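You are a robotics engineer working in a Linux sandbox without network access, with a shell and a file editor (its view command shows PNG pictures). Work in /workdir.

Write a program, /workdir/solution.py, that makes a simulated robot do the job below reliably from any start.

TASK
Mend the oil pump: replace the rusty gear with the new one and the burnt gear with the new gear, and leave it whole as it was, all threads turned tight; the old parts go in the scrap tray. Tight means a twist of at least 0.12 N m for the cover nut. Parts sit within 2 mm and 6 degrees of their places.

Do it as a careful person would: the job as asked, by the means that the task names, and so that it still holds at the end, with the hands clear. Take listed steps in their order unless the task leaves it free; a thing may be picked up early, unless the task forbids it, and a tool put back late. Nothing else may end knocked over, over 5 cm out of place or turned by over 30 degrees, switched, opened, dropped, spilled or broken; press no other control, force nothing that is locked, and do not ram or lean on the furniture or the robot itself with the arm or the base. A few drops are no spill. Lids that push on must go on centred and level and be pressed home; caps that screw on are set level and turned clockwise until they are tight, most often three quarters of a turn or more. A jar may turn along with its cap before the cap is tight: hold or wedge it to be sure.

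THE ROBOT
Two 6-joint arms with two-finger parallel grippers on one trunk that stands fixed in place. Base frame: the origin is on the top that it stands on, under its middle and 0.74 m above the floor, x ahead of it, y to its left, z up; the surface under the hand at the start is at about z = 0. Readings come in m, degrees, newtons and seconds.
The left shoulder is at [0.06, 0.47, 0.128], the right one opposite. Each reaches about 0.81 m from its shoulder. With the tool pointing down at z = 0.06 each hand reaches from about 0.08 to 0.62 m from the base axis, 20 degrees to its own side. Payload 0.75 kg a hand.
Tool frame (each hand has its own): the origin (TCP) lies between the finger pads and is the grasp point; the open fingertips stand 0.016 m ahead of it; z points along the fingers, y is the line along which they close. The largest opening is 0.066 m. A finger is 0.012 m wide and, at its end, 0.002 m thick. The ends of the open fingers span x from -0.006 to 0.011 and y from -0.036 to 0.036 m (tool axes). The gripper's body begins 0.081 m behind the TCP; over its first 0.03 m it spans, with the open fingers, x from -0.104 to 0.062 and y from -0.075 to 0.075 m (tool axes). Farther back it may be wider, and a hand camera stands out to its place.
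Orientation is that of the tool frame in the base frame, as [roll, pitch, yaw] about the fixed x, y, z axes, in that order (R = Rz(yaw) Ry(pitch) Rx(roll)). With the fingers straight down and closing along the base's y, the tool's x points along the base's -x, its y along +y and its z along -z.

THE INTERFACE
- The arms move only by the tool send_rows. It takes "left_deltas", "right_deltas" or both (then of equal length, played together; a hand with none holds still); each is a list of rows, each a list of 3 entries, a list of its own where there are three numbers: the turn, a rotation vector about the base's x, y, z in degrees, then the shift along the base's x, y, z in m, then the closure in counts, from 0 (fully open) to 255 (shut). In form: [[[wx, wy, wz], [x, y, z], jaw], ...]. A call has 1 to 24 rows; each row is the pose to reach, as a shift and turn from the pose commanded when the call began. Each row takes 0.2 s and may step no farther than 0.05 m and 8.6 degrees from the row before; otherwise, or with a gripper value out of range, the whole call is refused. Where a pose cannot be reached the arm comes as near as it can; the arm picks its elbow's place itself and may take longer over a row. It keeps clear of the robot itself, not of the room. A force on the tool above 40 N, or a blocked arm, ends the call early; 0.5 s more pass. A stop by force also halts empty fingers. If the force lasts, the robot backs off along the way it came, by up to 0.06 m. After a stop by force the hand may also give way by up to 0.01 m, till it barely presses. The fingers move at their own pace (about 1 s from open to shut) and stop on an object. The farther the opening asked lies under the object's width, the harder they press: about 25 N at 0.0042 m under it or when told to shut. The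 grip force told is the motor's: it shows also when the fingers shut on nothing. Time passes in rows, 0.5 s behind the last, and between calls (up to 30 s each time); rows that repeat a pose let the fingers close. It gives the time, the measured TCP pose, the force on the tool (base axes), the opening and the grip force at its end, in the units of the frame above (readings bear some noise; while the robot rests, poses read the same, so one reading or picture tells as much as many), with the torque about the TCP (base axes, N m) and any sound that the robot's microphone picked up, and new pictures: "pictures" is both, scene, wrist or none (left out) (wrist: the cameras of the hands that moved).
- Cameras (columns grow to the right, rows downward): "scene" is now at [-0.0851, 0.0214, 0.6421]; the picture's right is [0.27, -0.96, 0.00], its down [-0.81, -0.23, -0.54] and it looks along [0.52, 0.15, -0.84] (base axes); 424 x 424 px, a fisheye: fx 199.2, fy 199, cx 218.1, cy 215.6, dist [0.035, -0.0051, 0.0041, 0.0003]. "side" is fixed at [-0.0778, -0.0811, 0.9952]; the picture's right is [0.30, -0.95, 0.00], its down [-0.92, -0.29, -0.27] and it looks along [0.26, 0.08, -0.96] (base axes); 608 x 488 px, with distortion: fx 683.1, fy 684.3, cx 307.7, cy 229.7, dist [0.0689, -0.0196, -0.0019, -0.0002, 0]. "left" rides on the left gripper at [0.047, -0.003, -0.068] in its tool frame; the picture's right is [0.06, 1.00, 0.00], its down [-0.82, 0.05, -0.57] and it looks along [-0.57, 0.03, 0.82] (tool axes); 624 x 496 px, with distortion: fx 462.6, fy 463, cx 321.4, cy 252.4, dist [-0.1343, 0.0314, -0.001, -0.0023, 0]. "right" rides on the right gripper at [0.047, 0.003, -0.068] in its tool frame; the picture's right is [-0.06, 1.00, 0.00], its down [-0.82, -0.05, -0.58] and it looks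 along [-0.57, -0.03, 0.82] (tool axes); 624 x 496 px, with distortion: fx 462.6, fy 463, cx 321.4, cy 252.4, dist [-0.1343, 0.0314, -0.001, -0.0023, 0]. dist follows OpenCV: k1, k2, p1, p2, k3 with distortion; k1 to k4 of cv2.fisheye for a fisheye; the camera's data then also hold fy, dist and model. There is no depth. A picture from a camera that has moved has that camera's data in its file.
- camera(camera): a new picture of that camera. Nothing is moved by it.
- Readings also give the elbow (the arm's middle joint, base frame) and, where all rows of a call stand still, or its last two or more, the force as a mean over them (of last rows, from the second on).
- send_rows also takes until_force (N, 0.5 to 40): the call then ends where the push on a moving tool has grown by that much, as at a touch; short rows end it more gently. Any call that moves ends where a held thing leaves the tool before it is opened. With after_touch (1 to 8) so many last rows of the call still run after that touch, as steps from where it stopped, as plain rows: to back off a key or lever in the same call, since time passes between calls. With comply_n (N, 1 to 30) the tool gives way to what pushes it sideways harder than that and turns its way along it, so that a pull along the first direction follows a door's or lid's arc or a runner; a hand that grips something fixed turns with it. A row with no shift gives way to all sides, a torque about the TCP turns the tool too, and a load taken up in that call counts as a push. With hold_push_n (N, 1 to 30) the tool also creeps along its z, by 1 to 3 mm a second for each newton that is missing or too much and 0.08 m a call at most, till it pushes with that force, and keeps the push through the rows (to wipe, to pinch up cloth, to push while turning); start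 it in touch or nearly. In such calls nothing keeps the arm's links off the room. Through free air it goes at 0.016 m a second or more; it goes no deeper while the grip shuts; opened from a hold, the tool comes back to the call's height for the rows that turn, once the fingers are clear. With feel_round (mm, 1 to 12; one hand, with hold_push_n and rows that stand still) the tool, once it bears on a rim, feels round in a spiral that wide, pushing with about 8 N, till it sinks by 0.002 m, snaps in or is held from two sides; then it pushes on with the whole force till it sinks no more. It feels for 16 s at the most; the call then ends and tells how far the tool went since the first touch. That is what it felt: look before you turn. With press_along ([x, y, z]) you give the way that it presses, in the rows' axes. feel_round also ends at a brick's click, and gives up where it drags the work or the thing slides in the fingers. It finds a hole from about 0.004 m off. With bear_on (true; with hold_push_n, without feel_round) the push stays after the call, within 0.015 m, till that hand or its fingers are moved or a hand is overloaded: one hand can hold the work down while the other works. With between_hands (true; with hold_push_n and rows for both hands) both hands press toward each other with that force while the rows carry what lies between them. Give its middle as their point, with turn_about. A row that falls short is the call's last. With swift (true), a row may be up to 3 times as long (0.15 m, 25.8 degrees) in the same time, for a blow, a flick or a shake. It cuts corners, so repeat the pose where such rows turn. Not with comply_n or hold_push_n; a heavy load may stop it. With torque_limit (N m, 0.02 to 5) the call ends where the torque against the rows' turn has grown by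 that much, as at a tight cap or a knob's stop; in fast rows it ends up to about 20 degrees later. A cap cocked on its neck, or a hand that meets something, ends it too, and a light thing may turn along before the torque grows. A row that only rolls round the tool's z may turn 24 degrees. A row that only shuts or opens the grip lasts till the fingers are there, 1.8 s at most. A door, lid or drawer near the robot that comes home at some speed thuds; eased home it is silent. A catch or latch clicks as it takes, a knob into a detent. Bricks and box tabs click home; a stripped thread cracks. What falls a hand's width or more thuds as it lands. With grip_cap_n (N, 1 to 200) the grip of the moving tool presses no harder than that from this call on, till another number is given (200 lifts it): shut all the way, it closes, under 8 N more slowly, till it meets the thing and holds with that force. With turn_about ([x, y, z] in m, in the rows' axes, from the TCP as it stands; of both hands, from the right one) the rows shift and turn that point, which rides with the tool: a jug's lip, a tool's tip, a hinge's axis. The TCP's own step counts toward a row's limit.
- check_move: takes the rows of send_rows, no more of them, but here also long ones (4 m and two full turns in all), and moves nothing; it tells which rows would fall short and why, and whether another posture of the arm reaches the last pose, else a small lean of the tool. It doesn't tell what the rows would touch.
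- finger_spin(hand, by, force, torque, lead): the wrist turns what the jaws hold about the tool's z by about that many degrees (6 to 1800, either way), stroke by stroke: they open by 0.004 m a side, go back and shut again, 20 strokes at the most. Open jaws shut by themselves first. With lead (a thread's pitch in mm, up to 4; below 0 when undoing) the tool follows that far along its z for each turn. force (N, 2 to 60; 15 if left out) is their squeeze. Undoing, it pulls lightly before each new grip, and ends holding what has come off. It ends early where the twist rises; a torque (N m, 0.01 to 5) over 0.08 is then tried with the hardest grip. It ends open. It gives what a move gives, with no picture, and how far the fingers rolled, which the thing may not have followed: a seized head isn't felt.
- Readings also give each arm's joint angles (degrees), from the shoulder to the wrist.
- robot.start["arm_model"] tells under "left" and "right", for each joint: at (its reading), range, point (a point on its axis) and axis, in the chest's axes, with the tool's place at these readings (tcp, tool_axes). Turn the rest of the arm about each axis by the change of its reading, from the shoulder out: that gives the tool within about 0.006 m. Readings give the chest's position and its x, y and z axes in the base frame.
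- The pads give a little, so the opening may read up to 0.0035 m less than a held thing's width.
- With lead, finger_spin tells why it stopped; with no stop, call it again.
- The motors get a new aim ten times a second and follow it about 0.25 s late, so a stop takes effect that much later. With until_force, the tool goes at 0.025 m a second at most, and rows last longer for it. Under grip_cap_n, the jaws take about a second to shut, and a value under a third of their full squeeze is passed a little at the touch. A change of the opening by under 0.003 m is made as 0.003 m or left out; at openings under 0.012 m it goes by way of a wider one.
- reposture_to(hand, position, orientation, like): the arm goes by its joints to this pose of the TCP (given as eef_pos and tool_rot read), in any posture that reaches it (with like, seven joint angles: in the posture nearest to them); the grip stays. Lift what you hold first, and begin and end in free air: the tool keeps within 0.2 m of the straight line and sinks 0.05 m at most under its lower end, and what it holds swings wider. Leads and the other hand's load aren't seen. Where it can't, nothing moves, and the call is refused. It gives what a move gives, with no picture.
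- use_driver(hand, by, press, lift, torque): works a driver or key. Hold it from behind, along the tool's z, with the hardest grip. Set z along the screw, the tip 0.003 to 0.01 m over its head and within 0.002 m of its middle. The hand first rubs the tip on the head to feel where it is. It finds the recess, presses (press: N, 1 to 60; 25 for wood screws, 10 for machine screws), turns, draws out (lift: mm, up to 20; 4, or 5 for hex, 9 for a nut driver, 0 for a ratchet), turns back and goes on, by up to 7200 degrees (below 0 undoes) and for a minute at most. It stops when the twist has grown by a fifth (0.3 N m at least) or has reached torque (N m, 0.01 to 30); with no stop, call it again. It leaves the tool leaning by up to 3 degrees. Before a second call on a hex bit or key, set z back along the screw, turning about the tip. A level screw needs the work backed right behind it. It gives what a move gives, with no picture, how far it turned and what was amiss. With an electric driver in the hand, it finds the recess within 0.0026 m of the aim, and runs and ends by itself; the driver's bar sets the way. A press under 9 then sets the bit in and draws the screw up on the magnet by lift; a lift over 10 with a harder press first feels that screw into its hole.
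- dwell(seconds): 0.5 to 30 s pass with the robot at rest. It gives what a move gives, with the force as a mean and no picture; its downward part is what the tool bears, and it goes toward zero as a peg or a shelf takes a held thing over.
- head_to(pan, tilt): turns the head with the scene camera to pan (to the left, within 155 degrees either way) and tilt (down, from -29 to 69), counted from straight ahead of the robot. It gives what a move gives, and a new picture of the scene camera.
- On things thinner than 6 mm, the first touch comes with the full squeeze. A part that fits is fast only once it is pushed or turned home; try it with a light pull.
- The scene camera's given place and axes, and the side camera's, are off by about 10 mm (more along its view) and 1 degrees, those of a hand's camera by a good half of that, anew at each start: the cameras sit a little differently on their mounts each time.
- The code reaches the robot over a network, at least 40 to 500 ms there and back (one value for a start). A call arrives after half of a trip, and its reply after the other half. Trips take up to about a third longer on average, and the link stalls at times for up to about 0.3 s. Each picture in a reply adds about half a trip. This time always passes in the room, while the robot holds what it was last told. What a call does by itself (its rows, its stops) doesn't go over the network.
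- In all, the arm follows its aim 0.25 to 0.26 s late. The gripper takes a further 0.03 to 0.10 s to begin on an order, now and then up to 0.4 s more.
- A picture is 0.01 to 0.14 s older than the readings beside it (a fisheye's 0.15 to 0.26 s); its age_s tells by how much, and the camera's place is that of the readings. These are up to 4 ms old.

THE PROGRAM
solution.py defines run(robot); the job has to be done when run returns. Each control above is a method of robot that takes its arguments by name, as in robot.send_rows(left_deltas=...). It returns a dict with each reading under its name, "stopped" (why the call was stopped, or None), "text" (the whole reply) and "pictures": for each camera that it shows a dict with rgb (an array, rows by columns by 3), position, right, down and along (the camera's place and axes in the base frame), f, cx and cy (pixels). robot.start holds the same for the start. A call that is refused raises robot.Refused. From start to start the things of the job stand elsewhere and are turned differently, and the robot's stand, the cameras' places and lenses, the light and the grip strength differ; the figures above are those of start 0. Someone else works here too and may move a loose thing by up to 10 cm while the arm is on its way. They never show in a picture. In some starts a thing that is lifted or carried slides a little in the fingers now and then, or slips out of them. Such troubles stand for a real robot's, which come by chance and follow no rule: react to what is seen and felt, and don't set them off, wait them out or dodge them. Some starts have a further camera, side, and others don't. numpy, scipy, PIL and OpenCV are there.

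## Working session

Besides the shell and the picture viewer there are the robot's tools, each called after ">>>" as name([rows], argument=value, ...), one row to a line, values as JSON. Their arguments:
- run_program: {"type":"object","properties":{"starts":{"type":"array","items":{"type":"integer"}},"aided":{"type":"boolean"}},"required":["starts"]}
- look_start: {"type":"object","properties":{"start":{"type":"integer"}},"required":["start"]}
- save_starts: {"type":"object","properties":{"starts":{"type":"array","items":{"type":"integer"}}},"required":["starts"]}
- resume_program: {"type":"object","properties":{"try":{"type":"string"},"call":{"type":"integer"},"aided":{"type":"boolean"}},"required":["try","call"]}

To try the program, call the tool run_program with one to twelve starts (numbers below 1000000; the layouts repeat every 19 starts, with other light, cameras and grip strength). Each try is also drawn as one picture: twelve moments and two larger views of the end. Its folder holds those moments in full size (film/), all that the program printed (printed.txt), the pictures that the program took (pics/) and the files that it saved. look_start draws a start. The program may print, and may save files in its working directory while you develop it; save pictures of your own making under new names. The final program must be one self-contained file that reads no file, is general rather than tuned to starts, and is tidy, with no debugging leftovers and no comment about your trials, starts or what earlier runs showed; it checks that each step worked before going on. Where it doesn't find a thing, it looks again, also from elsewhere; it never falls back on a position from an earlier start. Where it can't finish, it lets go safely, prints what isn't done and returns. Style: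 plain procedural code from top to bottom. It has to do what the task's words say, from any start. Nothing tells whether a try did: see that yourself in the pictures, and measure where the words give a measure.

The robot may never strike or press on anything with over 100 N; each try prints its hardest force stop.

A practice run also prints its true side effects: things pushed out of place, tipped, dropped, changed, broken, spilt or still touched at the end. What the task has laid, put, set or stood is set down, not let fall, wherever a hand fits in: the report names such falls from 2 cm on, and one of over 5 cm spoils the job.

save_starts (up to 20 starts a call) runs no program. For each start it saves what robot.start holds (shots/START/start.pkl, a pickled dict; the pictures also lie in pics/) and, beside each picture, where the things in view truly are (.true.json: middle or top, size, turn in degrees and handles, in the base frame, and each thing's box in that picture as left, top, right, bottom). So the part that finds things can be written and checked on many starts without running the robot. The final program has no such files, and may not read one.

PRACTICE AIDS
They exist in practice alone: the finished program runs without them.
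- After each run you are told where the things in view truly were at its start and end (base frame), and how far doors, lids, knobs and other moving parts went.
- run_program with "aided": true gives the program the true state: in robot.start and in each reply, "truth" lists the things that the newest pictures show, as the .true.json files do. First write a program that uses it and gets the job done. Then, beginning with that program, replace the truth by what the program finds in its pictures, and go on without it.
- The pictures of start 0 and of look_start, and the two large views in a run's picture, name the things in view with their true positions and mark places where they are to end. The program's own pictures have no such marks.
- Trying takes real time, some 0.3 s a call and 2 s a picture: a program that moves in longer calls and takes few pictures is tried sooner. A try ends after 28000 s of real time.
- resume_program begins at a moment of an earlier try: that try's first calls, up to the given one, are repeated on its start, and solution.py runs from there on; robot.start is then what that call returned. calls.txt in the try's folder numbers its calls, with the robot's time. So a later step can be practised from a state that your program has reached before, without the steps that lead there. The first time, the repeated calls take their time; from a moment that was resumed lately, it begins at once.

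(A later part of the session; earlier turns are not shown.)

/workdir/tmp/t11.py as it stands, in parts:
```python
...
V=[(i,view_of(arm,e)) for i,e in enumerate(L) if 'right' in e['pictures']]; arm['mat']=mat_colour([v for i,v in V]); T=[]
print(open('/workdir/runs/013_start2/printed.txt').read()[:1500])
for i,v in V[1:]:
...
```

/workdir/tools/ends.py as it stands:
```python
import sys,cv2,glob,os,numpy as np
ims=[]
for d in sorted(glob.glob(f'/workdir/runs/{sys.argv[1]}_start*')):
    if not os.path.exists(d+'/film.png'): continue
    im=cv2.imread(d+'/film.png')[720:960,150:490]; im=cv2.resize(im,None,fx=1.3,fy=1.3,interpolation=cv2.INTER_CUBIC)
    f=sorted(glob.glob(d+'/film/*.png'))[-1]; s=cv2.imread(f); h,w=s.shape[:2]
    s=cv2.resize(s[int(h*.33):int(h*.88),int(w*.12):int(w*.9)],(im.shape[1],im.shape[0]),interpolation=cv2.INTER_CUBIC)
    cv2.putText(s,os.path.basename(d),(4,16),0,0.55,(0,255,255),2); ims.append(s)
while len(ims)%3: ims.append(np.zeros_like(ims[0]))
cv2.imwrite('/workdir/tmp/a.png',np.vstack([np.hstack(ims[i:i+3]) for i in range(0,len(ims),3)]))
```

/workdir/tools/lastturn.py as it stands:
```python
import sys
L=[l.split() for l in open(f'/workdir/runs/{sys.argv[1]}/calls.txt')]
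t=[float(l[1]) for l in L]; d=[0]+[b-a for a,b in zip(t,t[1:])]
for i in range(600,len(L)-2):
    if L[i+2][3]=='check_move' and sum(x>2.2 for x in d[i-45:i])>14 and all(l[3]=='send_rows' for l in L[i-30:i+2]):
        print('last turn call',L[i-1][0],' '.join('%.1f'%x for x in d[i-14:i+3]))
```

>>> run_program(starts=[635,636,637,638,639,640,641,642,643,644,645,646])

```text
start 635: the program ran to its end; ended at 1530 s after 1026 calls; force stops 0; side effects: none; picture: runs/064_start635/film.png
truly, at the start (base frame, m): new gear middle [0.078, -0.342, 0.026], turned -149.0 degrees; new gear middle [0.16, -0.298, 0.026], turned 150.0 degrees; pump cover middle [0.186, -0.07, 0.061], turned -90.0 degrees; cover nut middle [0.15, -0.023, 0.063], turned -90.0 degrees; cover nut middle [0.15, -0.117, 0.063], turned -90.0 degrees; cover nut middle [0.222, -0.07, 0.063], turned -90.0 degrees; scrap tray top [0.198, 0.153, 0.004], turned -104.0 degrees; spanner middle [0.45, -0.47, 0.004], turned -30.0 degrees; gear rack middle [0.245, -0.29, 0.01], turned -90.0 degrees; leaflet middle [0.431, -0.17, 0.133], turned -97.0 degrees; scrap tray middle [0.198, 0.153, 0.014], turned -104.0 degrees
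truly, at the end (base frame, m): new gear middle [0.18, -0.088, 0.042], turned -146.0 degrees; new gear middle [0.18, -0.052, 0.042], turned -125.0 degrees; pump cover middle [0.186, -0.069, 0.061], turned -90.0 degrees; cover nut middle [0.15, -0.023, 0.063], turned -94.0 degrees; cover nut middle [0.15, -0.117, 0.063], turned -159.0 degrees; cover nut middle [0.222, -0.07, 0.063], turned 26.0 degrees; rusty gear middle [0.213, 0.199, 0.027], turned -134.0 degrees; burnt gear middle [0.187, 0.128, 0.027], turned -35.0 degrees; scrap tray top [0.198, 0.153, 0.004], turned -104.0 degrees; gear rack middle [0.245, -0.29, 0.01], turned -90.0 degrees; spanner middle [0.45, -0.47, 0.004], turned -30.0 degrees; leaflet middle [0.431, -0.17, 0.133], turned -97.0 degrees; scrap tray middle [0.198, 0.153, 0.014], turned -104.0 degrees
The pump is mended.

start 636: the program ran to its end; ended at 1563 s after 1194 calls; force stops 0; side effects: none; picture: runs/064_start636/film.png
truly, at the start (base frame, m): new gear middle [0.121, -0.111, 0.026], turned -49.0 degrees; new gear middle [0.296, -0.277, 0.026], turned 179.0 degrees; pump cover middle [0.336, -0.07, 0.061], turned -90.0 degrees; cover nut middle [0.3, -0.023, 0.063], turned -90.0 degrees; cover nut middle [0.3, -0.117, 0.063], turned -90.0 degrees; cover nut middle [0.372, -0.07, 0.063], turned -90.0 degrees; scrap tray top [0.32, 0.17, 0.004], turned -54.0 degrees; scrap tray middle [0.32, 0.17, 0.014], turned -54.0 degrees; gear rack middle [0.395, -0.29, 0.01], turned -90.0 degrees; leaflet middle [0.619, -0.042, 0.133], turned -89.0 degrees; spanner middle [0.6, -0.47, 0.004], turned -30.0 degrees
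truly, at the end (base frame, m): new gear middle [0.33, -0.088, 0.042], turned -73.0 degrees; new gear middle [0.33, -0.052, 0.042], turned 92.0 degrees; pump cover middle [0.337, -0.069, 0.061], turned -90.0 degrees; cover nut middle [0.3, -0.023, 0.063], turned -32.0 degrees; cover nut middle [0.3, -0.117, 0.063], turned 24.0 degrees; cover nut middle [0.372, -0.07, 0.063], turned -56.0 degrees; rusty gear middle [0.295, 0.209, 0.027], turned -161.0 degrees; burnt gear middle [0.344, 0.154, 0.027], turned -29.0 degrees; scrap tray top [0.32, 0.17, 0.004], turned -54.0 degrees; gear rack middle [0.395, -0.29, 0.01], turned -90.0 degrees; scrap tray middle [0.32, 0.17, 0.014], turned -54.0 degrees; spanner middle [0.6, -0.47, 0.004], turned -30.0 degrees
Trouble: the cover slipped out of the fingers.
Trouble: the nut 1 has moved.
The pump is mended.

start 637: the program ran to its end; ended at 1438 s after 1064 calls; force stops 0; side effects: none; picture: runs/064_start637/film.png
truly, at the start (base frame, m): new gear middle [0.063, -0.12, 0.026], turned 162.0 degrees; new gear middle [0.467, -0.298, 0.026], turned 169.0 degrees; pump cover middle [0.236, -0.07, 0.061], turned -90.0 degrees; cover nut middle [0.2, -0.023, 0.063], turned -90.0 degrees; cover nut middle [0.2, -0.117, 0.063], turned -90.0 degrees; cover nut middle [0.272, -0.07, 0.063], turned -90.0 degrees; scrap tray top [0.278, 0.182, 0.004], turned -104.0 degrees; leaflet middle [0.508, -0.017, 0.133], turned -94.0 degrees; scrap tray middle [0.278, 0.182, 0.014], turned -104.0 degrees; gear rack middle [0.295, -0.29, 0.01], turned -90.0 degrees; spanner middle [0.5, -0.47, 0.004], turned -30.0 degrees
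truly, at the end (base frame, m): new gear middle [0.23, -0.088, 0.042], turned 141.0 degrees; new gear middle [0.23, -0.052, 0.042], turned -16.0 degrees; pump cover middle [0.236, -0.07, 0.061], turned -90.0 degrees; cover nut middle [0.2, -0.023, 0.063], turned 26.0 degrees; cover nut middle [0.2, -0.117, 0.063], turned 84.0 degrees; cover nut middle [0.272, -0.07, 0.063], turned 1.0 degrees; rusty gear middle [0.286, 0.226, 0.027], turned -124.0 degrees; burnt gear middle [0.275, 0.147, 0.027], turned -57.0 degrees; scrap tray top [0.278, 0.182, 0.004], turned -104.0 degrees; gear rack middle [0.295, -0.29, 0.01], turned -90.0 degrees; spanner middle [0.5, -0.47, 0.004], turned -30.0 degrees; scrap tray middle [0.278, 0.182, 0.014], turned -104.0 degrees
The pump is mended.

start 638: the program ran to its end; ended at 1885 s after 1088 calls; force stops 0; side effects: none; picture: runs/064_start638/film.png
truly, at the start (base frame, m): new gear middle [0.362, -0.227, 0.026], turned -136.0 degrees; new gear middle [0.171, -0.221, 0.026], turned 123.0 degrees; pump cover middle [0.186, -0.02, 0.061], turned -90.0 degrees; cover nut middle [0.15, 0.027, 0.063], turned -90.0 degrees; cover nut middle [0.15, -0.067, 0.063], turned -90.0 degrees; cover nut middle [0.222, -0.02, 0.063], turned -90.0 degrees; scrap tray top [0.092, 0.22, 0.004], turned -68.0 degrees; leaflet middle [0.383, 0.07, 0.133], turned -84.0 degrees; gear rack middle [0.245, -0.24, 0.01], turned -90.0 degrees; scrap tray middle [0.092, 0.22, 0.014], turned -68.0 degrees; spanner middle [0.45, -0.42, 0.004], turned -30.0 degrees
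truly, at the end (base frame, m): new gear middle [0.18, -0.002, 0.042], turned 52.0 degrees; new gear middle [0.18, -0.038, 0.042], turned 142.0 degrees; pump cover middle [0.185, -0.019, 0.061], turned -90.0 degrees; cover nut middle [0.15, 0.027, 0.063], turned -32.0 degrees; cover nut middle [0.15, -0.067, 0.063], turned 24.0 degrees; cover nut middle [0.222, -0.02, 0.063], turned 24.0 degrees; rusty gear middle [0.082, 0.261, 0.027], turned -125.0 degrees; burnt gear middle [0.103, 0.191, 0.027], turned -24.0 degrees; scrap tray top [0.092, 0.22, 0.004], turned -68.0 degrees; spanner middle [0.45, -0.42, 0.004], turned -30.0 degrees; gear rack middle [0.245, -0.24, 0.01], turned -90.0 degrees; scrap tray middle [0.092, 0.22, 0.014], turned -68.0 degrees; leaflet middle [0.383, 0.07, 0.133], turned -84.0 degrees
The pump is mended.

start 639: the program ran to its end; ended at 1852 s after 1148 calls; force stops 0; side effects: none; picture: runs/064_start639/film.png
truly, at the start (base frame, m): new gear middle [0.226, -0.318, 0.023], turned 83.0 degrees; new gear middle [0.104, -0.035, 0.026], turned -123.0 degrees; pump cover middle [0.236, -0.02, 0.061], turned -90.0 degrees; cover nut middle [0.2, 0.027, 0.063], turned -90.0 degrees; cover nut middle [0.2, -0.067, 0.063], turned -90.0 degrees; cover nut middle [0.272, -0.02, 0.063], turned -90.0 degrees; scrap tray top [0.142, 0.17, 0.004], turned -73.0 degrees; leaflet middle [0.472, 0.101, 0.133], turned -82.0 degrees; gear rack middle [0.295, -0.262, 0.01], turned -106.0 degrees; scrap tray middle [0.142, 0.17, 0.014], turned -73.0 degrees; spanner middle [0.5, -0.42, 0.004], turned -30.0 degrees
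truly, at the end (base frame, m): new gear middle [0.23, -0.002, 0.042], turned 163.0 degrees; new gear middle [0.23, -0.038, 0.042], turned -75.0 degrees; pump cover middle [0.236, -0.019, 0.061], turned -90.0 degrees; cover nut middle [0.2, 0.027, 0.063], turned -94.0 degrees; cover nut middle [0.2, -0.067, 0.063], turned 24.0 degrees; cover nut middle [0.272, -0.02, 0.063], turned -35.0 degrees; rusty gear middle [0.135, 0.213, 0.027], turned -126.0 degrees; burnt gear middle [0.149, 0.145, 0.027], turned -62.0 degrees; scrap tray top [0.142, 0.17, 0.004], turned -73.0 degrees; gear rack middle [0.295, -0.262, 0.01], turned -106.0 degrees; spanner middle [0.5, -0.42, 0.004], turned -30.0 degrees; scrap tray middle [0.142, 0.17, 0.014], turned -73.0 degrees
Trouble: the cover has moved.
The pump is mended.

start 640: the program ran to its end; ended at 1364 s after 967 calls; force stops 0; side effects: none; picture: runs/064_start640/film.png
truly, at the start (base frame, m): new gear middle [0.162, -0.172, 0.026], turned -114.0 degrees; new gear middle [0.11, -0.321, 0.026], turned 19.0 degrees; pump cover middle [0.186, -0.07, 0.061], turned -90.0 degrees; cover nut middle [0.15, -0.023, 0.063], turned -90.0 degrees; cover nut middle [0.15, -0.117, 0.063], turned -90.0 degrees; cover nut middle [0.222, -0.07, 0.063], turned -90.0 degrees; scrap tray top [0.06, 0.172, 0.004], turned -69.0 degrees; leaflet middle [0.448, -0.141, 0.133], turned -98.0 degrees; gear rack middle [0.245, -0.29, 0.01], turned -90.0 degrees; spanner middle [0.45, -0.47, 0.004], turned -30.0 degrees
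truly, at the end (base frame, m): new gear middle [0.18, -0.088, 0.042], turned -143.0 degrees; new gear middle [0.18, -0.052, 0.042], turned 90.0 degrees; pump cover middle [0.187, -0.069, 0.061], turned -90.0 degrees; cover nut middle [0.15, -0.023, 0.063], turned -154.0 degrees; cover nut middle [0.15, -0.117, 0.063], turned -154.0 degrees; cover nut middle [0.222, -0.07, 0.063], turned -95.0 degrees; rusty gear middle [0.054, 0.201, 0.027], turned -119.0 degrees; burnt gear middle [0.085, 0.139, 0.027], turned -22.0 degrees; scrap tray top [0.06, 0.172, 0.004], turned -69.0 degrees; gear rack middle [0.245, -0.29, 0.01], turned -90.0 degrees; spanner middle [0.45, -0.47, 0.004], turned -30.0 degrees; leaflet middle [0.448, -0.141, 0.133], turned -98.0 degrees; scrap tray middle [0.06, 0.172, 0.014], turned -69.0 degrees
The pump is mended.

start 641: the program ran to its end; ended at 1923 s after 1210 calls; force stops 0; side effects: none; picture: runs/064_start641/film.png
truly, at the start (base frame, m): new gear middle [0.108, -0.198, 0.02], turned -102.0 degrees; new gear middle [0.338, -0.268, 0.026], turned -116.0 degrees; pump cover middle [0.236, -0.07, 0.061], turned -90.0 degrees; cover nut middle [0.2, -0.023, 0.063], turned -90.0 degrees; cover nut middle [0.2, -0.117, 0.063], turned -90.0 degrees; cover nut middle [0.272, -0.07, 0.063], turned -90.0 degrees; scrap tray top [0.274, 0.179, 0.004], turned -63.0 degrees; leaflet middle [0.5, -0.056, 0.133], turned -92.0 degrees; scrap tray middle [0.274, 0.179, 0.014], turned -63.0 degrees; gear rack middle [0.168, -0.282, 0.01], turned -99.0 degrees; spanner middle [0.5, -0.47, 0.004], turned -30.0 degrees
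truly, at the end (base frame, m): new gear middle [0.23, -0.088, 0.042], turned -34.0 degrees; new gear middle [0.23, -0.052, 0.042], turned -17.0 degrees; pump cover middle [0.237, -0.07, 0.061], turned -90.0 degrees; cover nut middle [0.2, -0.023, 0.063], turned 87.0 degrees; cover nut middle [0.2, -0.117, 0.063], turned -96.0 degrees; cover nut middle [0.272, -0.07, 0.063], turned 87.0 degrees; rusty gear middle [0.254, 0.217, 0.027], turned -154.0 degrees; burnt gear middle [0.292, 0.159, 0.027], turned -73.0 degrees; scrap tray top [0.274, 0.179, 0.004], turned -63.0 degrees; gear rack middle [0.168, -0.282, 0.01], turned -99.0 degrees; spanner middle [0.5, -0.47, 0.004], turned -30.0 degrees; scrap tray middle [0.274, 0.179, 0.014], turned -63.0 degrees
The pump is mended.

start 642: the program ran to its end; ended at 1639 s after 1030 calls; force stops 0; side effects: none; picture: runs/064_start642/film.png
truly, at the start (base frame, m): new gear middle [0.084, -0.224, 0.026], turned 117.0 degrees; new gear middle [0.231, -0.153, 0.026], turned 126.0 degrees; pump cover middle [0.136, -0.07, 0.061], turned -90.0 degrees; cover nut middle [0.1, -0.023, 0.063], turned -90.0 degrees; cover nut middle [0.1, -0.117, 0.063], turned -90.0 degrees; cover nut middle [0.172, -0.07, 0.063], turned -90.0 degrees; scrap tray top [0.072, 0.192, 0.004], turned -64.0 degrees; gear rack middle [0.195, -0.29, 0.01], turned -90.0 degrees; spanner middle [0.4, -0.47, 0.004], turned -30.0 degrees; leaflet middle [0.401, -0.03, 0.133], turned -94.0 degrees
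truly, at the end (base frame, m): new gear middle [0.13, -0.088, 0.042], turned 75.0 degrees; new gear middle [0.13, -0.052, 0.042], turned -164.0 degrees; pump cover middle [0.136, -0.07, 0.061], turned -90.0 degrees; cover nut middle [0.1, -0.023, 0.063], turned -31.0 degrees; cover nut middle [0.1, -0.117, 0.063], turned -39.0 degrees; cover nut middle [0.172, -0.07, 0.063], turned 83.0 degrees; rusty gear middle [0.062, 0.237, 0.027], turned -139.0 degrees; burnt gear middle [0.085, 0.169, 0.027], turned -26.0 degrees; scrap tray top [0.072, 0.192, 0.004], turned -64.0 degrees; spanner middle [0.4, -0.47, 0.004], turned -30.0 degrees; gear rack middle [0.195, -0.29, 0.01], turned -90.0 degrees; scrap tray middle [0.072, 0.192, 0.014], turned -64.0 degrees
The pump is mended.

start 643: the program ran to its end; ended at 1528 s after 1102 calls; force stops 0; side effects: none; picture: runs/064_start643/film.png
truly, at the start (base frame, m): new gear middle [0.098, -0.092, 0.026], turned -19.0 degrees; new gear middle [0.148, -0.243, 0.026], turned -134.0 degrees; pump cover middle [0.186, -0.07, 0.061], turned -90.0 degrees; cover nut middle [0.15, -0.023, 0.063], turned -90.0 degrees; cover nut middle [0.15, -0.117, 0.063], turned -90.0 degrees; cover nut middle [0.222, -0.07, 0.063], turned -90.0 degrees; scrap tray top [0.202, 0.145, 0.004], turned -120.0 degrees; leaflet middle [0.449, -0.06, 0.133], turned -96.0 degrees; scrap tray middle [0.202, 0.145, 0.014], turned -120.0 degrees; gear rack middle [0.245, -0.29, 0.01], turned -90.0 degrees; spanner middle [0.45, -0.47, 0.004], turned -30.0 degrees
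truly, at the end (base frame, m): new gear middle [0.18, -0.088, 0.042], turned 37.0 degrees; new gear middle [0.18, -0.052, 0.042], turned -126.0 degrees; pump cover middle [0.186, -0.069, 0.061], turned -90.0 degrees; cover nut middle [0.15, -0.023, 0.063], turned 86.0 degrees; cover nut middle [0.15, -0.117, 0.063], turned 25.0 degrees; cover nut middle [0.222, -0.07, 0.063], turned -35.0 degrees; rusty gear middle [0.224, 0.186, 0.027], turned -133.0 degrees; burnt gear middle [0.18, 0.122, 0.027], turned -27.0 degrees; scrap tray top [0.202, 0.145, 0.004], turned -120.0 degrees; gear rack middle [0.245, -0.29, 0.01], turned -90.0 degrees; spanner middle [0.45, -0.47, 0.004], turned -30.0 degrees; scrap tray middle [0.202, 0.145, 0.014], turned -120.0 degrees
Trouble: the new gear 1 has moved.
The pump is mended.

start 644: the program ran to its end; ended at 1500 s after 1069 calls; force stops 0; side effects: none; picture: runs/064_start644/film.png
truly, at the start (base frame, m): new gear middle [0.062, -0.271, 0.026], turned -154.0 degrees; new gear middle [0.273, -0.177, 0.026], turned 63.0 degrees; pump cover middle [0.186, -0.07, 0.061], turned -90.0 degrees; cover nut middle [0.15, -0.023, 0.063], turned -90.0 degrees; cover nut middle [0.15, -0.117, 0.063], turned -90.0 degrees; cover nut middle [0.222, -0.07, 0.063], turned -90.0 degrees; scrap tray top [0.214, 0.208, 0.004], turned -119.0 degrees; spanner middle [0.45, -0.47, 0.004], turned -30.0 degrees; gear rack middle [0.245, -0.29, 0.01], turned -90.0 degrees; scrap tray middle [0.214, 0.208, 0.014], turned -119.0 degrees; leaflet middle [0.44, -0.066, 0.133], turned -95.0 degrees
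truly, at the end (base frame, m): new gear middle [0.18, -0.051, 0.042], turned -126.0 degrees; new gear middle [0.18, -0.088, 0.042], turned 37.0 degrees; pump cover middle [0.186, -0.069, 0.061], turned -90.0 degrees; cover nut middle [0.15, -0.023, 0.063], turned 26.0 degrees; cover nut middle [0.15, -0.117, 0.063], turned 27.0 degrees; cover nut middle [0.222, -0.07, 0.063], turned 23.0 degrees; rusty gear middle [0.229, 0.251, 0.027], turned -127.0 degrees; burnt gear middle [0.191, 0.182, 0.027], turned -29.0 degrees; scrap tray top [0.214, 0.208, 0.004], turned -119.0 degrees; gear rack middle [0.245, -0.29, 0.01], turned -90.0 degrees; spanner middle [0.45, -0.47, 0.004], turned -30.0 degrees; scrap tray middle [0.214, 0.208, 0.014], turned -119.0 degrees
The pump is mended.

start 645: the program ran to its end; ended at 1642 s after 1063 calls; force stops 0; side effects: none; picture: runs/064_start645/film.png
truly, at the start (base frame, m): new gear middle [0.244, -0.268, 0.026], turned -101.0 degrees; new gear middle [0.406, -0.335, 0.026], turned -35.0 degrees; pump cover middle [0.286, -0.02, 0.061], turned -90.0 degrees; cover nut middle [0.25, 0.027, 0.063], turned -90.0 degrees; cover nut middle [0.25, -0.067, 0.063], turned -90.0 degrees; cover nut middle [0.322, -0.02, 0.063], turned -90.0 degrees; scrap tray top [0.238, 0.205, 0.004], turned -69.0 degrees; gear rack middle [0.345, -0.24, 0.01], turned -90.0 degrees; leaflet middle [0.523, -0.062, 0.133], turned -100.0 degrees; scrap tray middle [0.238, 0.205, 0.014], turned -69.0 degrees; spanner middle [0.55, -0.42, 0.004], turned -30.0 degrees
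truly, at the end (base frame, m): new gear middle [0.28, -0.039, 0.042], turned -108.0 degrees; new gear middle [0.28, -0.002, 0.042], turned -18.0 degrees; pump cover middle [0.286, -0.02, 0.061], turned -90.0 degrees; cover nut middle [0.25, 0.027, 0.063], turned 26.0 degrees; cover nut middle [0.25, -0.067, 0.063], turned 22.0 degrees; cover nut middle [0.322, -0.02, 0.063], turned 85.0 degrees; rusty gear middle [0.227, 0.253, 0.027], turned -139.0 degrees; burnt gear middle [0.249, 0.184, 0.027], turned -80.0 degrees; scrap tray top [0.238, 0.205, 0.004], turned -69.0 degrees; gear rack middle [0.345, -0.24, 0.01], turned -90.0 degrees; scrap tray middle [0.238, 0.205, 0.014], turned -69.0 degrees; spanner middle [0.55, -0.42, 0.004], turned -30.0 degrees
The pump is mended.

start 646: the program ran to its end; ended at 1650 s after 1250 calls; force stops 0; side effects: none; picture: runs/064_start646/film.png
truly, at the start (base frame, m): new gear middle [0.151, -0.031, 0.026], turned 170.0 degrees; new gear middle [0.433, -0.229, 0.02], turned 92.0 degrees; pump cover middle [0.286, -0.02, 0.061], turned -90.0 degrees; cover nut middle [0.25, 0.027, 0.063], turned -90.0 degrees; cover nut middle [0.25, -0.067, 0.063], turned -90.0 degrees; cover nut middle [0.322, -0.02, 0.063], turned -90.0 degrees; scrap tray top [0.248, 0.192, 0.004], turned -53.0 degrees; scrap tray middle [0.248, 0.192, 0.014], turned -53.0 degrees; leaflet middle [0.513, 0.06, 0.133], turned -95.0 degrees; gear rack middle [0.344, -0.24, 0.01], turned -90.0 degrees
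truly, at the end (base frame, m): new gear middle [0.28, -0.038, 0.042], turned 147.0 degrees; new gear middle [0.28, -0.002, 0.042], turned -55.0 degrees; pump cover middle [0.286, -0.02, 0.061], turned -90.0 degrees; cover nut middle [0.25, 0.027, 0.063], turned 26.0 degrees; cover nut middle [0.25, -0.067, 0.063], turned -36.0 degrees; cover nut middle [0.322, -0.02, 0.063], turned -51.0 degrees; rusty gear middle [0.224, 0.225, 0.027], turned -150.0 degrees; burnt gear middle [0.267, 0.175, 0.027], turned -77.0 degrees; scrap tray top [0.248, 0.192, 0.004], turned -53.0 degrees; gear rack middle [0.344, -0.24, 0.01], turned -90.0 degrees; scrap tray middle [0.248, 0.192, 0.014], turned -53.0 degrees; spanner middle [0.55, -0.42, 0.004], turned -30.0 degrees
The pump is mended.
```

```bash
cd /workdir && cmp solution.py final_1440.py && echo same && ls runs | tail -3; for s in 636 637 646; do python tools/lastturn.py 064_start$s | tail -1; wc -l < runs/064_start$s/calls.txt; done; python tools/ends.py 064
```

```text
same
064_start644
064_start645
064_start646
last turn call 1013 2.4 2.7 2.4 2.5 2.2 0.8 0.7 0.8 0.7 0.8 0.7 2.6 1.7 0.8 1.5 1.0 0.1
1194
last turn call 1060 0.8 0.8 0.8 0.7 0.8 0.8 2.6 1.4 0.7 0.8 0.8 0.8 0.9 0.8 1.6 1.0 0.1
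1064
last turn call 1246 0.8 0.7 0.8 0.8 0.7 0.8 0.7 0.8 0.8 0.7 0.8 0.7 0.8 0.8 1.5 1.0 0.1
1250
```

View /workdir/tmp/a.png

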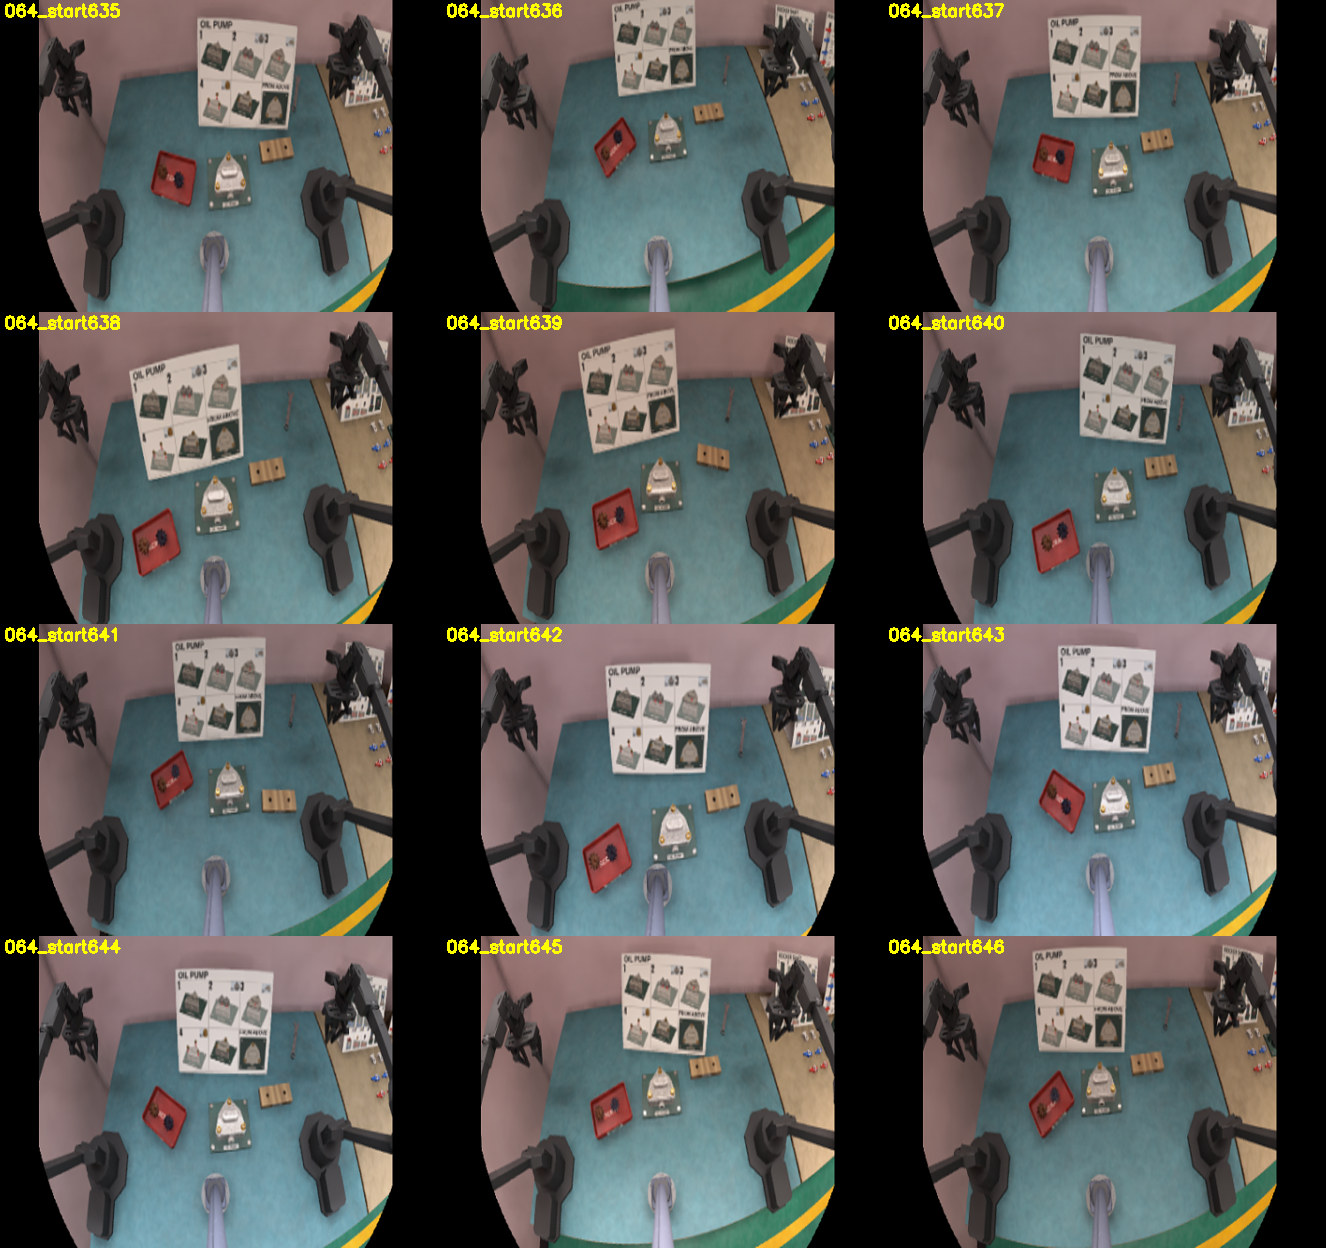

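```bash
cd /workdir && tail -7 runs/064_start636/calls.txt | tr '\n' ';' && cp exp/torque_check.txt solution.py
```

```text
1188 1555.3 s send_rows;1189 1556.0 s send_rows;1190 1556.8 s send_rows;1191 1558.3 s send_rows;1192 1559.3 s send_rows;1193 1559.4 s check_move;1194 1562.9 s send_rows;
```

>>> resume_program(try="064_start637", call=1060)

```text
start 637: the program ran to its end; ended at 1435 s after 3 calls; force stops 0; side effects: op nut2 is still touched; picture: runs/065_start637/film.png
truly, at the start (base frame, m): new gear middle [0.063, -0.12, 0.026], turned 162.0 degrees; new gear middle [0.467, -0.298, 0.026], turned 169.0 degrees; pump cover middle [0.236, -0.07, 0.061], turned -90.0 degrees; cover nut middle [0.2, -0.023, 0.063], turned -90.0 degrees; cover nut middle [0.2, -0.117, 0.063], turned -90.0 degrees; cover nut middle [0.272, -0.07, 0.063], turned -90.0 degrees; scrap tray top [0.278, 0.182, 0.004], turned -104.0 degrees; leaflet middle [0.508, -0.017, 0.133], turned -94.0 degrees; scrap tray middle [0.278, 0.182, 0.014], turned -104.0 degrees; gear rack middle [0.295, -0.29, 0.01], turned -90.0 degrees; spanner middle [0.5, -0.47, 0.004], turned -30.0 degrees
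truly, at the end (base frame, m): new gear middle [0.23, -0.088, 0.042], turned 141.0 degrees; new gear middle [0.23, -0.052, 0.042], turned -16.0 degrees; pump cover middle [0.236, -0.07, 0.061], turned -90.0 degrees; cover nut middle [0.2, -0.023, 0.063], turned 26.0 degrees; cover nut middle [0.2, -0.117, 0.063], turned 84.0 degrees; cover nut middle [0.272, -0.07, 0.063], turned 0.0 degrees; rusty gear middle [0.286, 0.226, 0.027], turned -124.0 degrees; burnt gear middle [0.275, 0.147, 0.027], turned -57.0 degrees; scrap tray top [0.278, 0.182, 0.004], turned -104.0 degrees; gear rack middle [0.295, -0.29, 0.01], turned -90.0 degrees; leaflet middle [0.508, -0.017, 0.133], turned -94.0 degrees; scrap tray middle [0.278, 0.182, 0.014], turned -104.0 degrees
at resume [-0.06, 0.04, 0.29] 0.0133 [-179.8, -1.0, -93.1]
0 [0.19, -0.02, 0.23] 0.0136 [-179.7, -1.0, -95.9]
1 [0.01, 0.05, 0.22] 0.0138 [-179.6, -1.1, -98.2]
2 [-0.06, 0.08, 0.22] 0.0138 [-179.6, -1.1, -100.8]
```

>>> resume_program(try="064_start646", call=1246)

```text
start 646: the program ran to its end; ended at 1646 s after 3 calls; force stops 0; side effects: op nut2 is still touched; picture: runs/066_start646/film.png
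truly, at the start (base frame, m): new gear middle [0.151, -0.031, 0.026], turned 170.0 degrees; new gear middle [0.433, -0.229, 0.02], turned 92.0 degrees; pump cover middle [0.286, -0.02, 0.061], turned -90.0 degrees; cover nut middle [0.25, 0.027, 0.063], turned -90.0 degrees; cover nut middle [0.25, -0.067, 0.063], turned -90.0 degrees; cover nut middle [0.322, -0.02, 0.063], turned -90.0 degrees; scrap tray top [0.248, 0.192, 0.004], turned -53.0 degrees; scrap tray middle [0.248, 0.192, 0.014], turned -53.0 degrees; leaflet middle [0.513, 0.06, 0.133], turned -95.0 degrees; gear rack middle [0.344, -0.24, 0.01], turned -90.0 degrees
truly, at the end (base frame, m): new gear middle [0.28, -0.038, 0.042], turned 147.0 degrees; new gear middle [0.28, -0.002, 0.042], turned -55.0 degrees; pump cover middle [0.286, -0.02, 0.061], turned -90.0 degrees; cover nut middle [0.25, 0.027, 0.063], turned 26.0 degrees; cover nut middle [0.25, -0.067, 0.063], turned -36.0 degrees; cover nut middle [0.322, -0.02, 0.063], turned -56.0 degrees; rusty gear middle [0.224, 0.225, 0.027], turned -150.0 degrees; burnt gear middle [0.267, 0.175, 0.027], turned -77.0 degrees; scrap tray top [0.248, 0.192, 0.004], turned -53.0 degrees; leaflet middle [0.513, 0.06, 0.133], turned -95.0 degrees; gear rack middle [0.344, -0.24, 0.01], turned -90.0 degrees; scrap tray middle [0.248, 0.192, 0.014], turned -53.0 degrees
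at resume [-0.05, -0.03, 0.27] 0.0132 [-179.0, 0.7, -141.9]
0 [0.15, 0.04, 0.28] 0.0132 [-178.8, 0.8, -144.8]
1 [0.14, -0.12, 0.33] 0.0132 [-178.8, 0.7, -146.7]
2 [-0.08, 0.01, 0.38] 0.0133 [-178.7, 0.8, -149.3]
```

>>> resume_program(try="064_start636", call=1190)

```text
start 636: the program ran to its end; ended at 1560 s after 3 calls; force stops 0; side effects: op nut2 is still touched; picture: runs/067_start636/film.png
truly, at the start (base frame, m): new gear middle [0.121, -0.111, 0.026], turned -49.0 degrees; new gear middle [0.296, -0.277, 0.026], turned 179.0 degrees; pump cover middle [0.336, -0.07, 0.061], turned -90.0 degrees; cover nut middle [0.3, -0.023, 0.063], turned -90.0 degrees; cover nut middle [0.3, -0.117, 0.063], turned -90.0 degrees; cover nut middle [0.372, -0.07, 0.063], turned -90.0 degrees; scrap tray top [0.32, 0.17, 0.004], turned -54.0 degrees; scrap tray middle [0.32, 0.17, 0.014], turned -54.0 degrees; gear rack middle [0.395, -0.29, 0.01], turned -90.0 degrees; leaflet middle [0.619, -0.042, 0.133], turned -89.0 degrees; spanner middle [0.6, -0.47, 0.004], turned -30.0 degrees
truly, at the end (base frame, m): new gear middle [0.33, -0.088, 0.042], turned -73.0 degrees; new gear middle [0.33, -0.052, 0.042], turned 92.0 degrees; pump cover middle [0.337, -0.069, 0.061], turned -90.0 degrees; cover nut middle [0.3, -0.023, 0.063], turned -32.0 degrees; cover nut middle [0.3, -0.117, 0.063], turned 24.0 degrees; cover nut middle [0.372, -0.07, 0.063], turned -58.0 degrees; rusty gear middle [0.295, 0.209, 0.027], turned -161.0 degrees; burnt gear middle [0.344, 0.154, 0.027], turned -29.0 degrees; scrap tray top [0.32, 0.17, 0.004], turned -54.0 degrees; gear rack middle [0.395, -0.29, 0.01], turned -90.0 degrees; leaflet middle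 [0.619, -0.042, 0.133], turned -89.0 degrees; scrap tray middle [0.32, 0.17, 0.014], turned -54.0 degrees
at resume [-0.19, 0.13, 0.24] 0.0133 [-179.7, 0.2, -151.6]
0 [-0.21, 0.1, 0.27] 0.0133 [-179.6, 0.2, -154.1]
1 [0.16, -0.07, 0.28] 0.0137 [-179.6, 0.3, -156.8]
2 [0.18, -0.01, 0.22] 0.0141 [-179.5, 0.3, -159.1]
```

```bash
cd /workdir && cp final_1440.py solution.py && cmp solution.py runs/064_start646/solution.py && echo "solution.py = tested final build"; python -m py_compile solution.py && grep -c -E "open\(|pickle|imread|truth|trace\(" solution.py
```

```text
solution.py = tested final build
0
```

```bash
cd /workdir && cmp solution.py runs/064_start646/solution.py && cmp solution.py runs/061_start623/solution.py && echo "solution.py is the build of the last 24 tries" && grep -H Trouble runs/06[14]_start*/printed.txt | sed 's/runs\/06._start//; s/\/printed.txt//' | cut -c1-100 && grep -l "The pump is mended" runs/06[14]_start*/printed.txt | wc -l
```

```text
solution.py is the build of the last 24 tries
623:Trouble: the nut 2 has moved.
625:Trouble: the nut 3 has moved.
627:Trouble: the nut 3 has slid in the fingers.
634:Trouble: stopped in row 3 (right hand): the held thing left the tool; the commanded pose is now 
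636:Trouble: the cover slipped out of the fingers.
636:Trouble: the nut 1 has moved.
639:Trouble: the cover has moved.
643:Trouble: the new gear 1 has moved.
24
```

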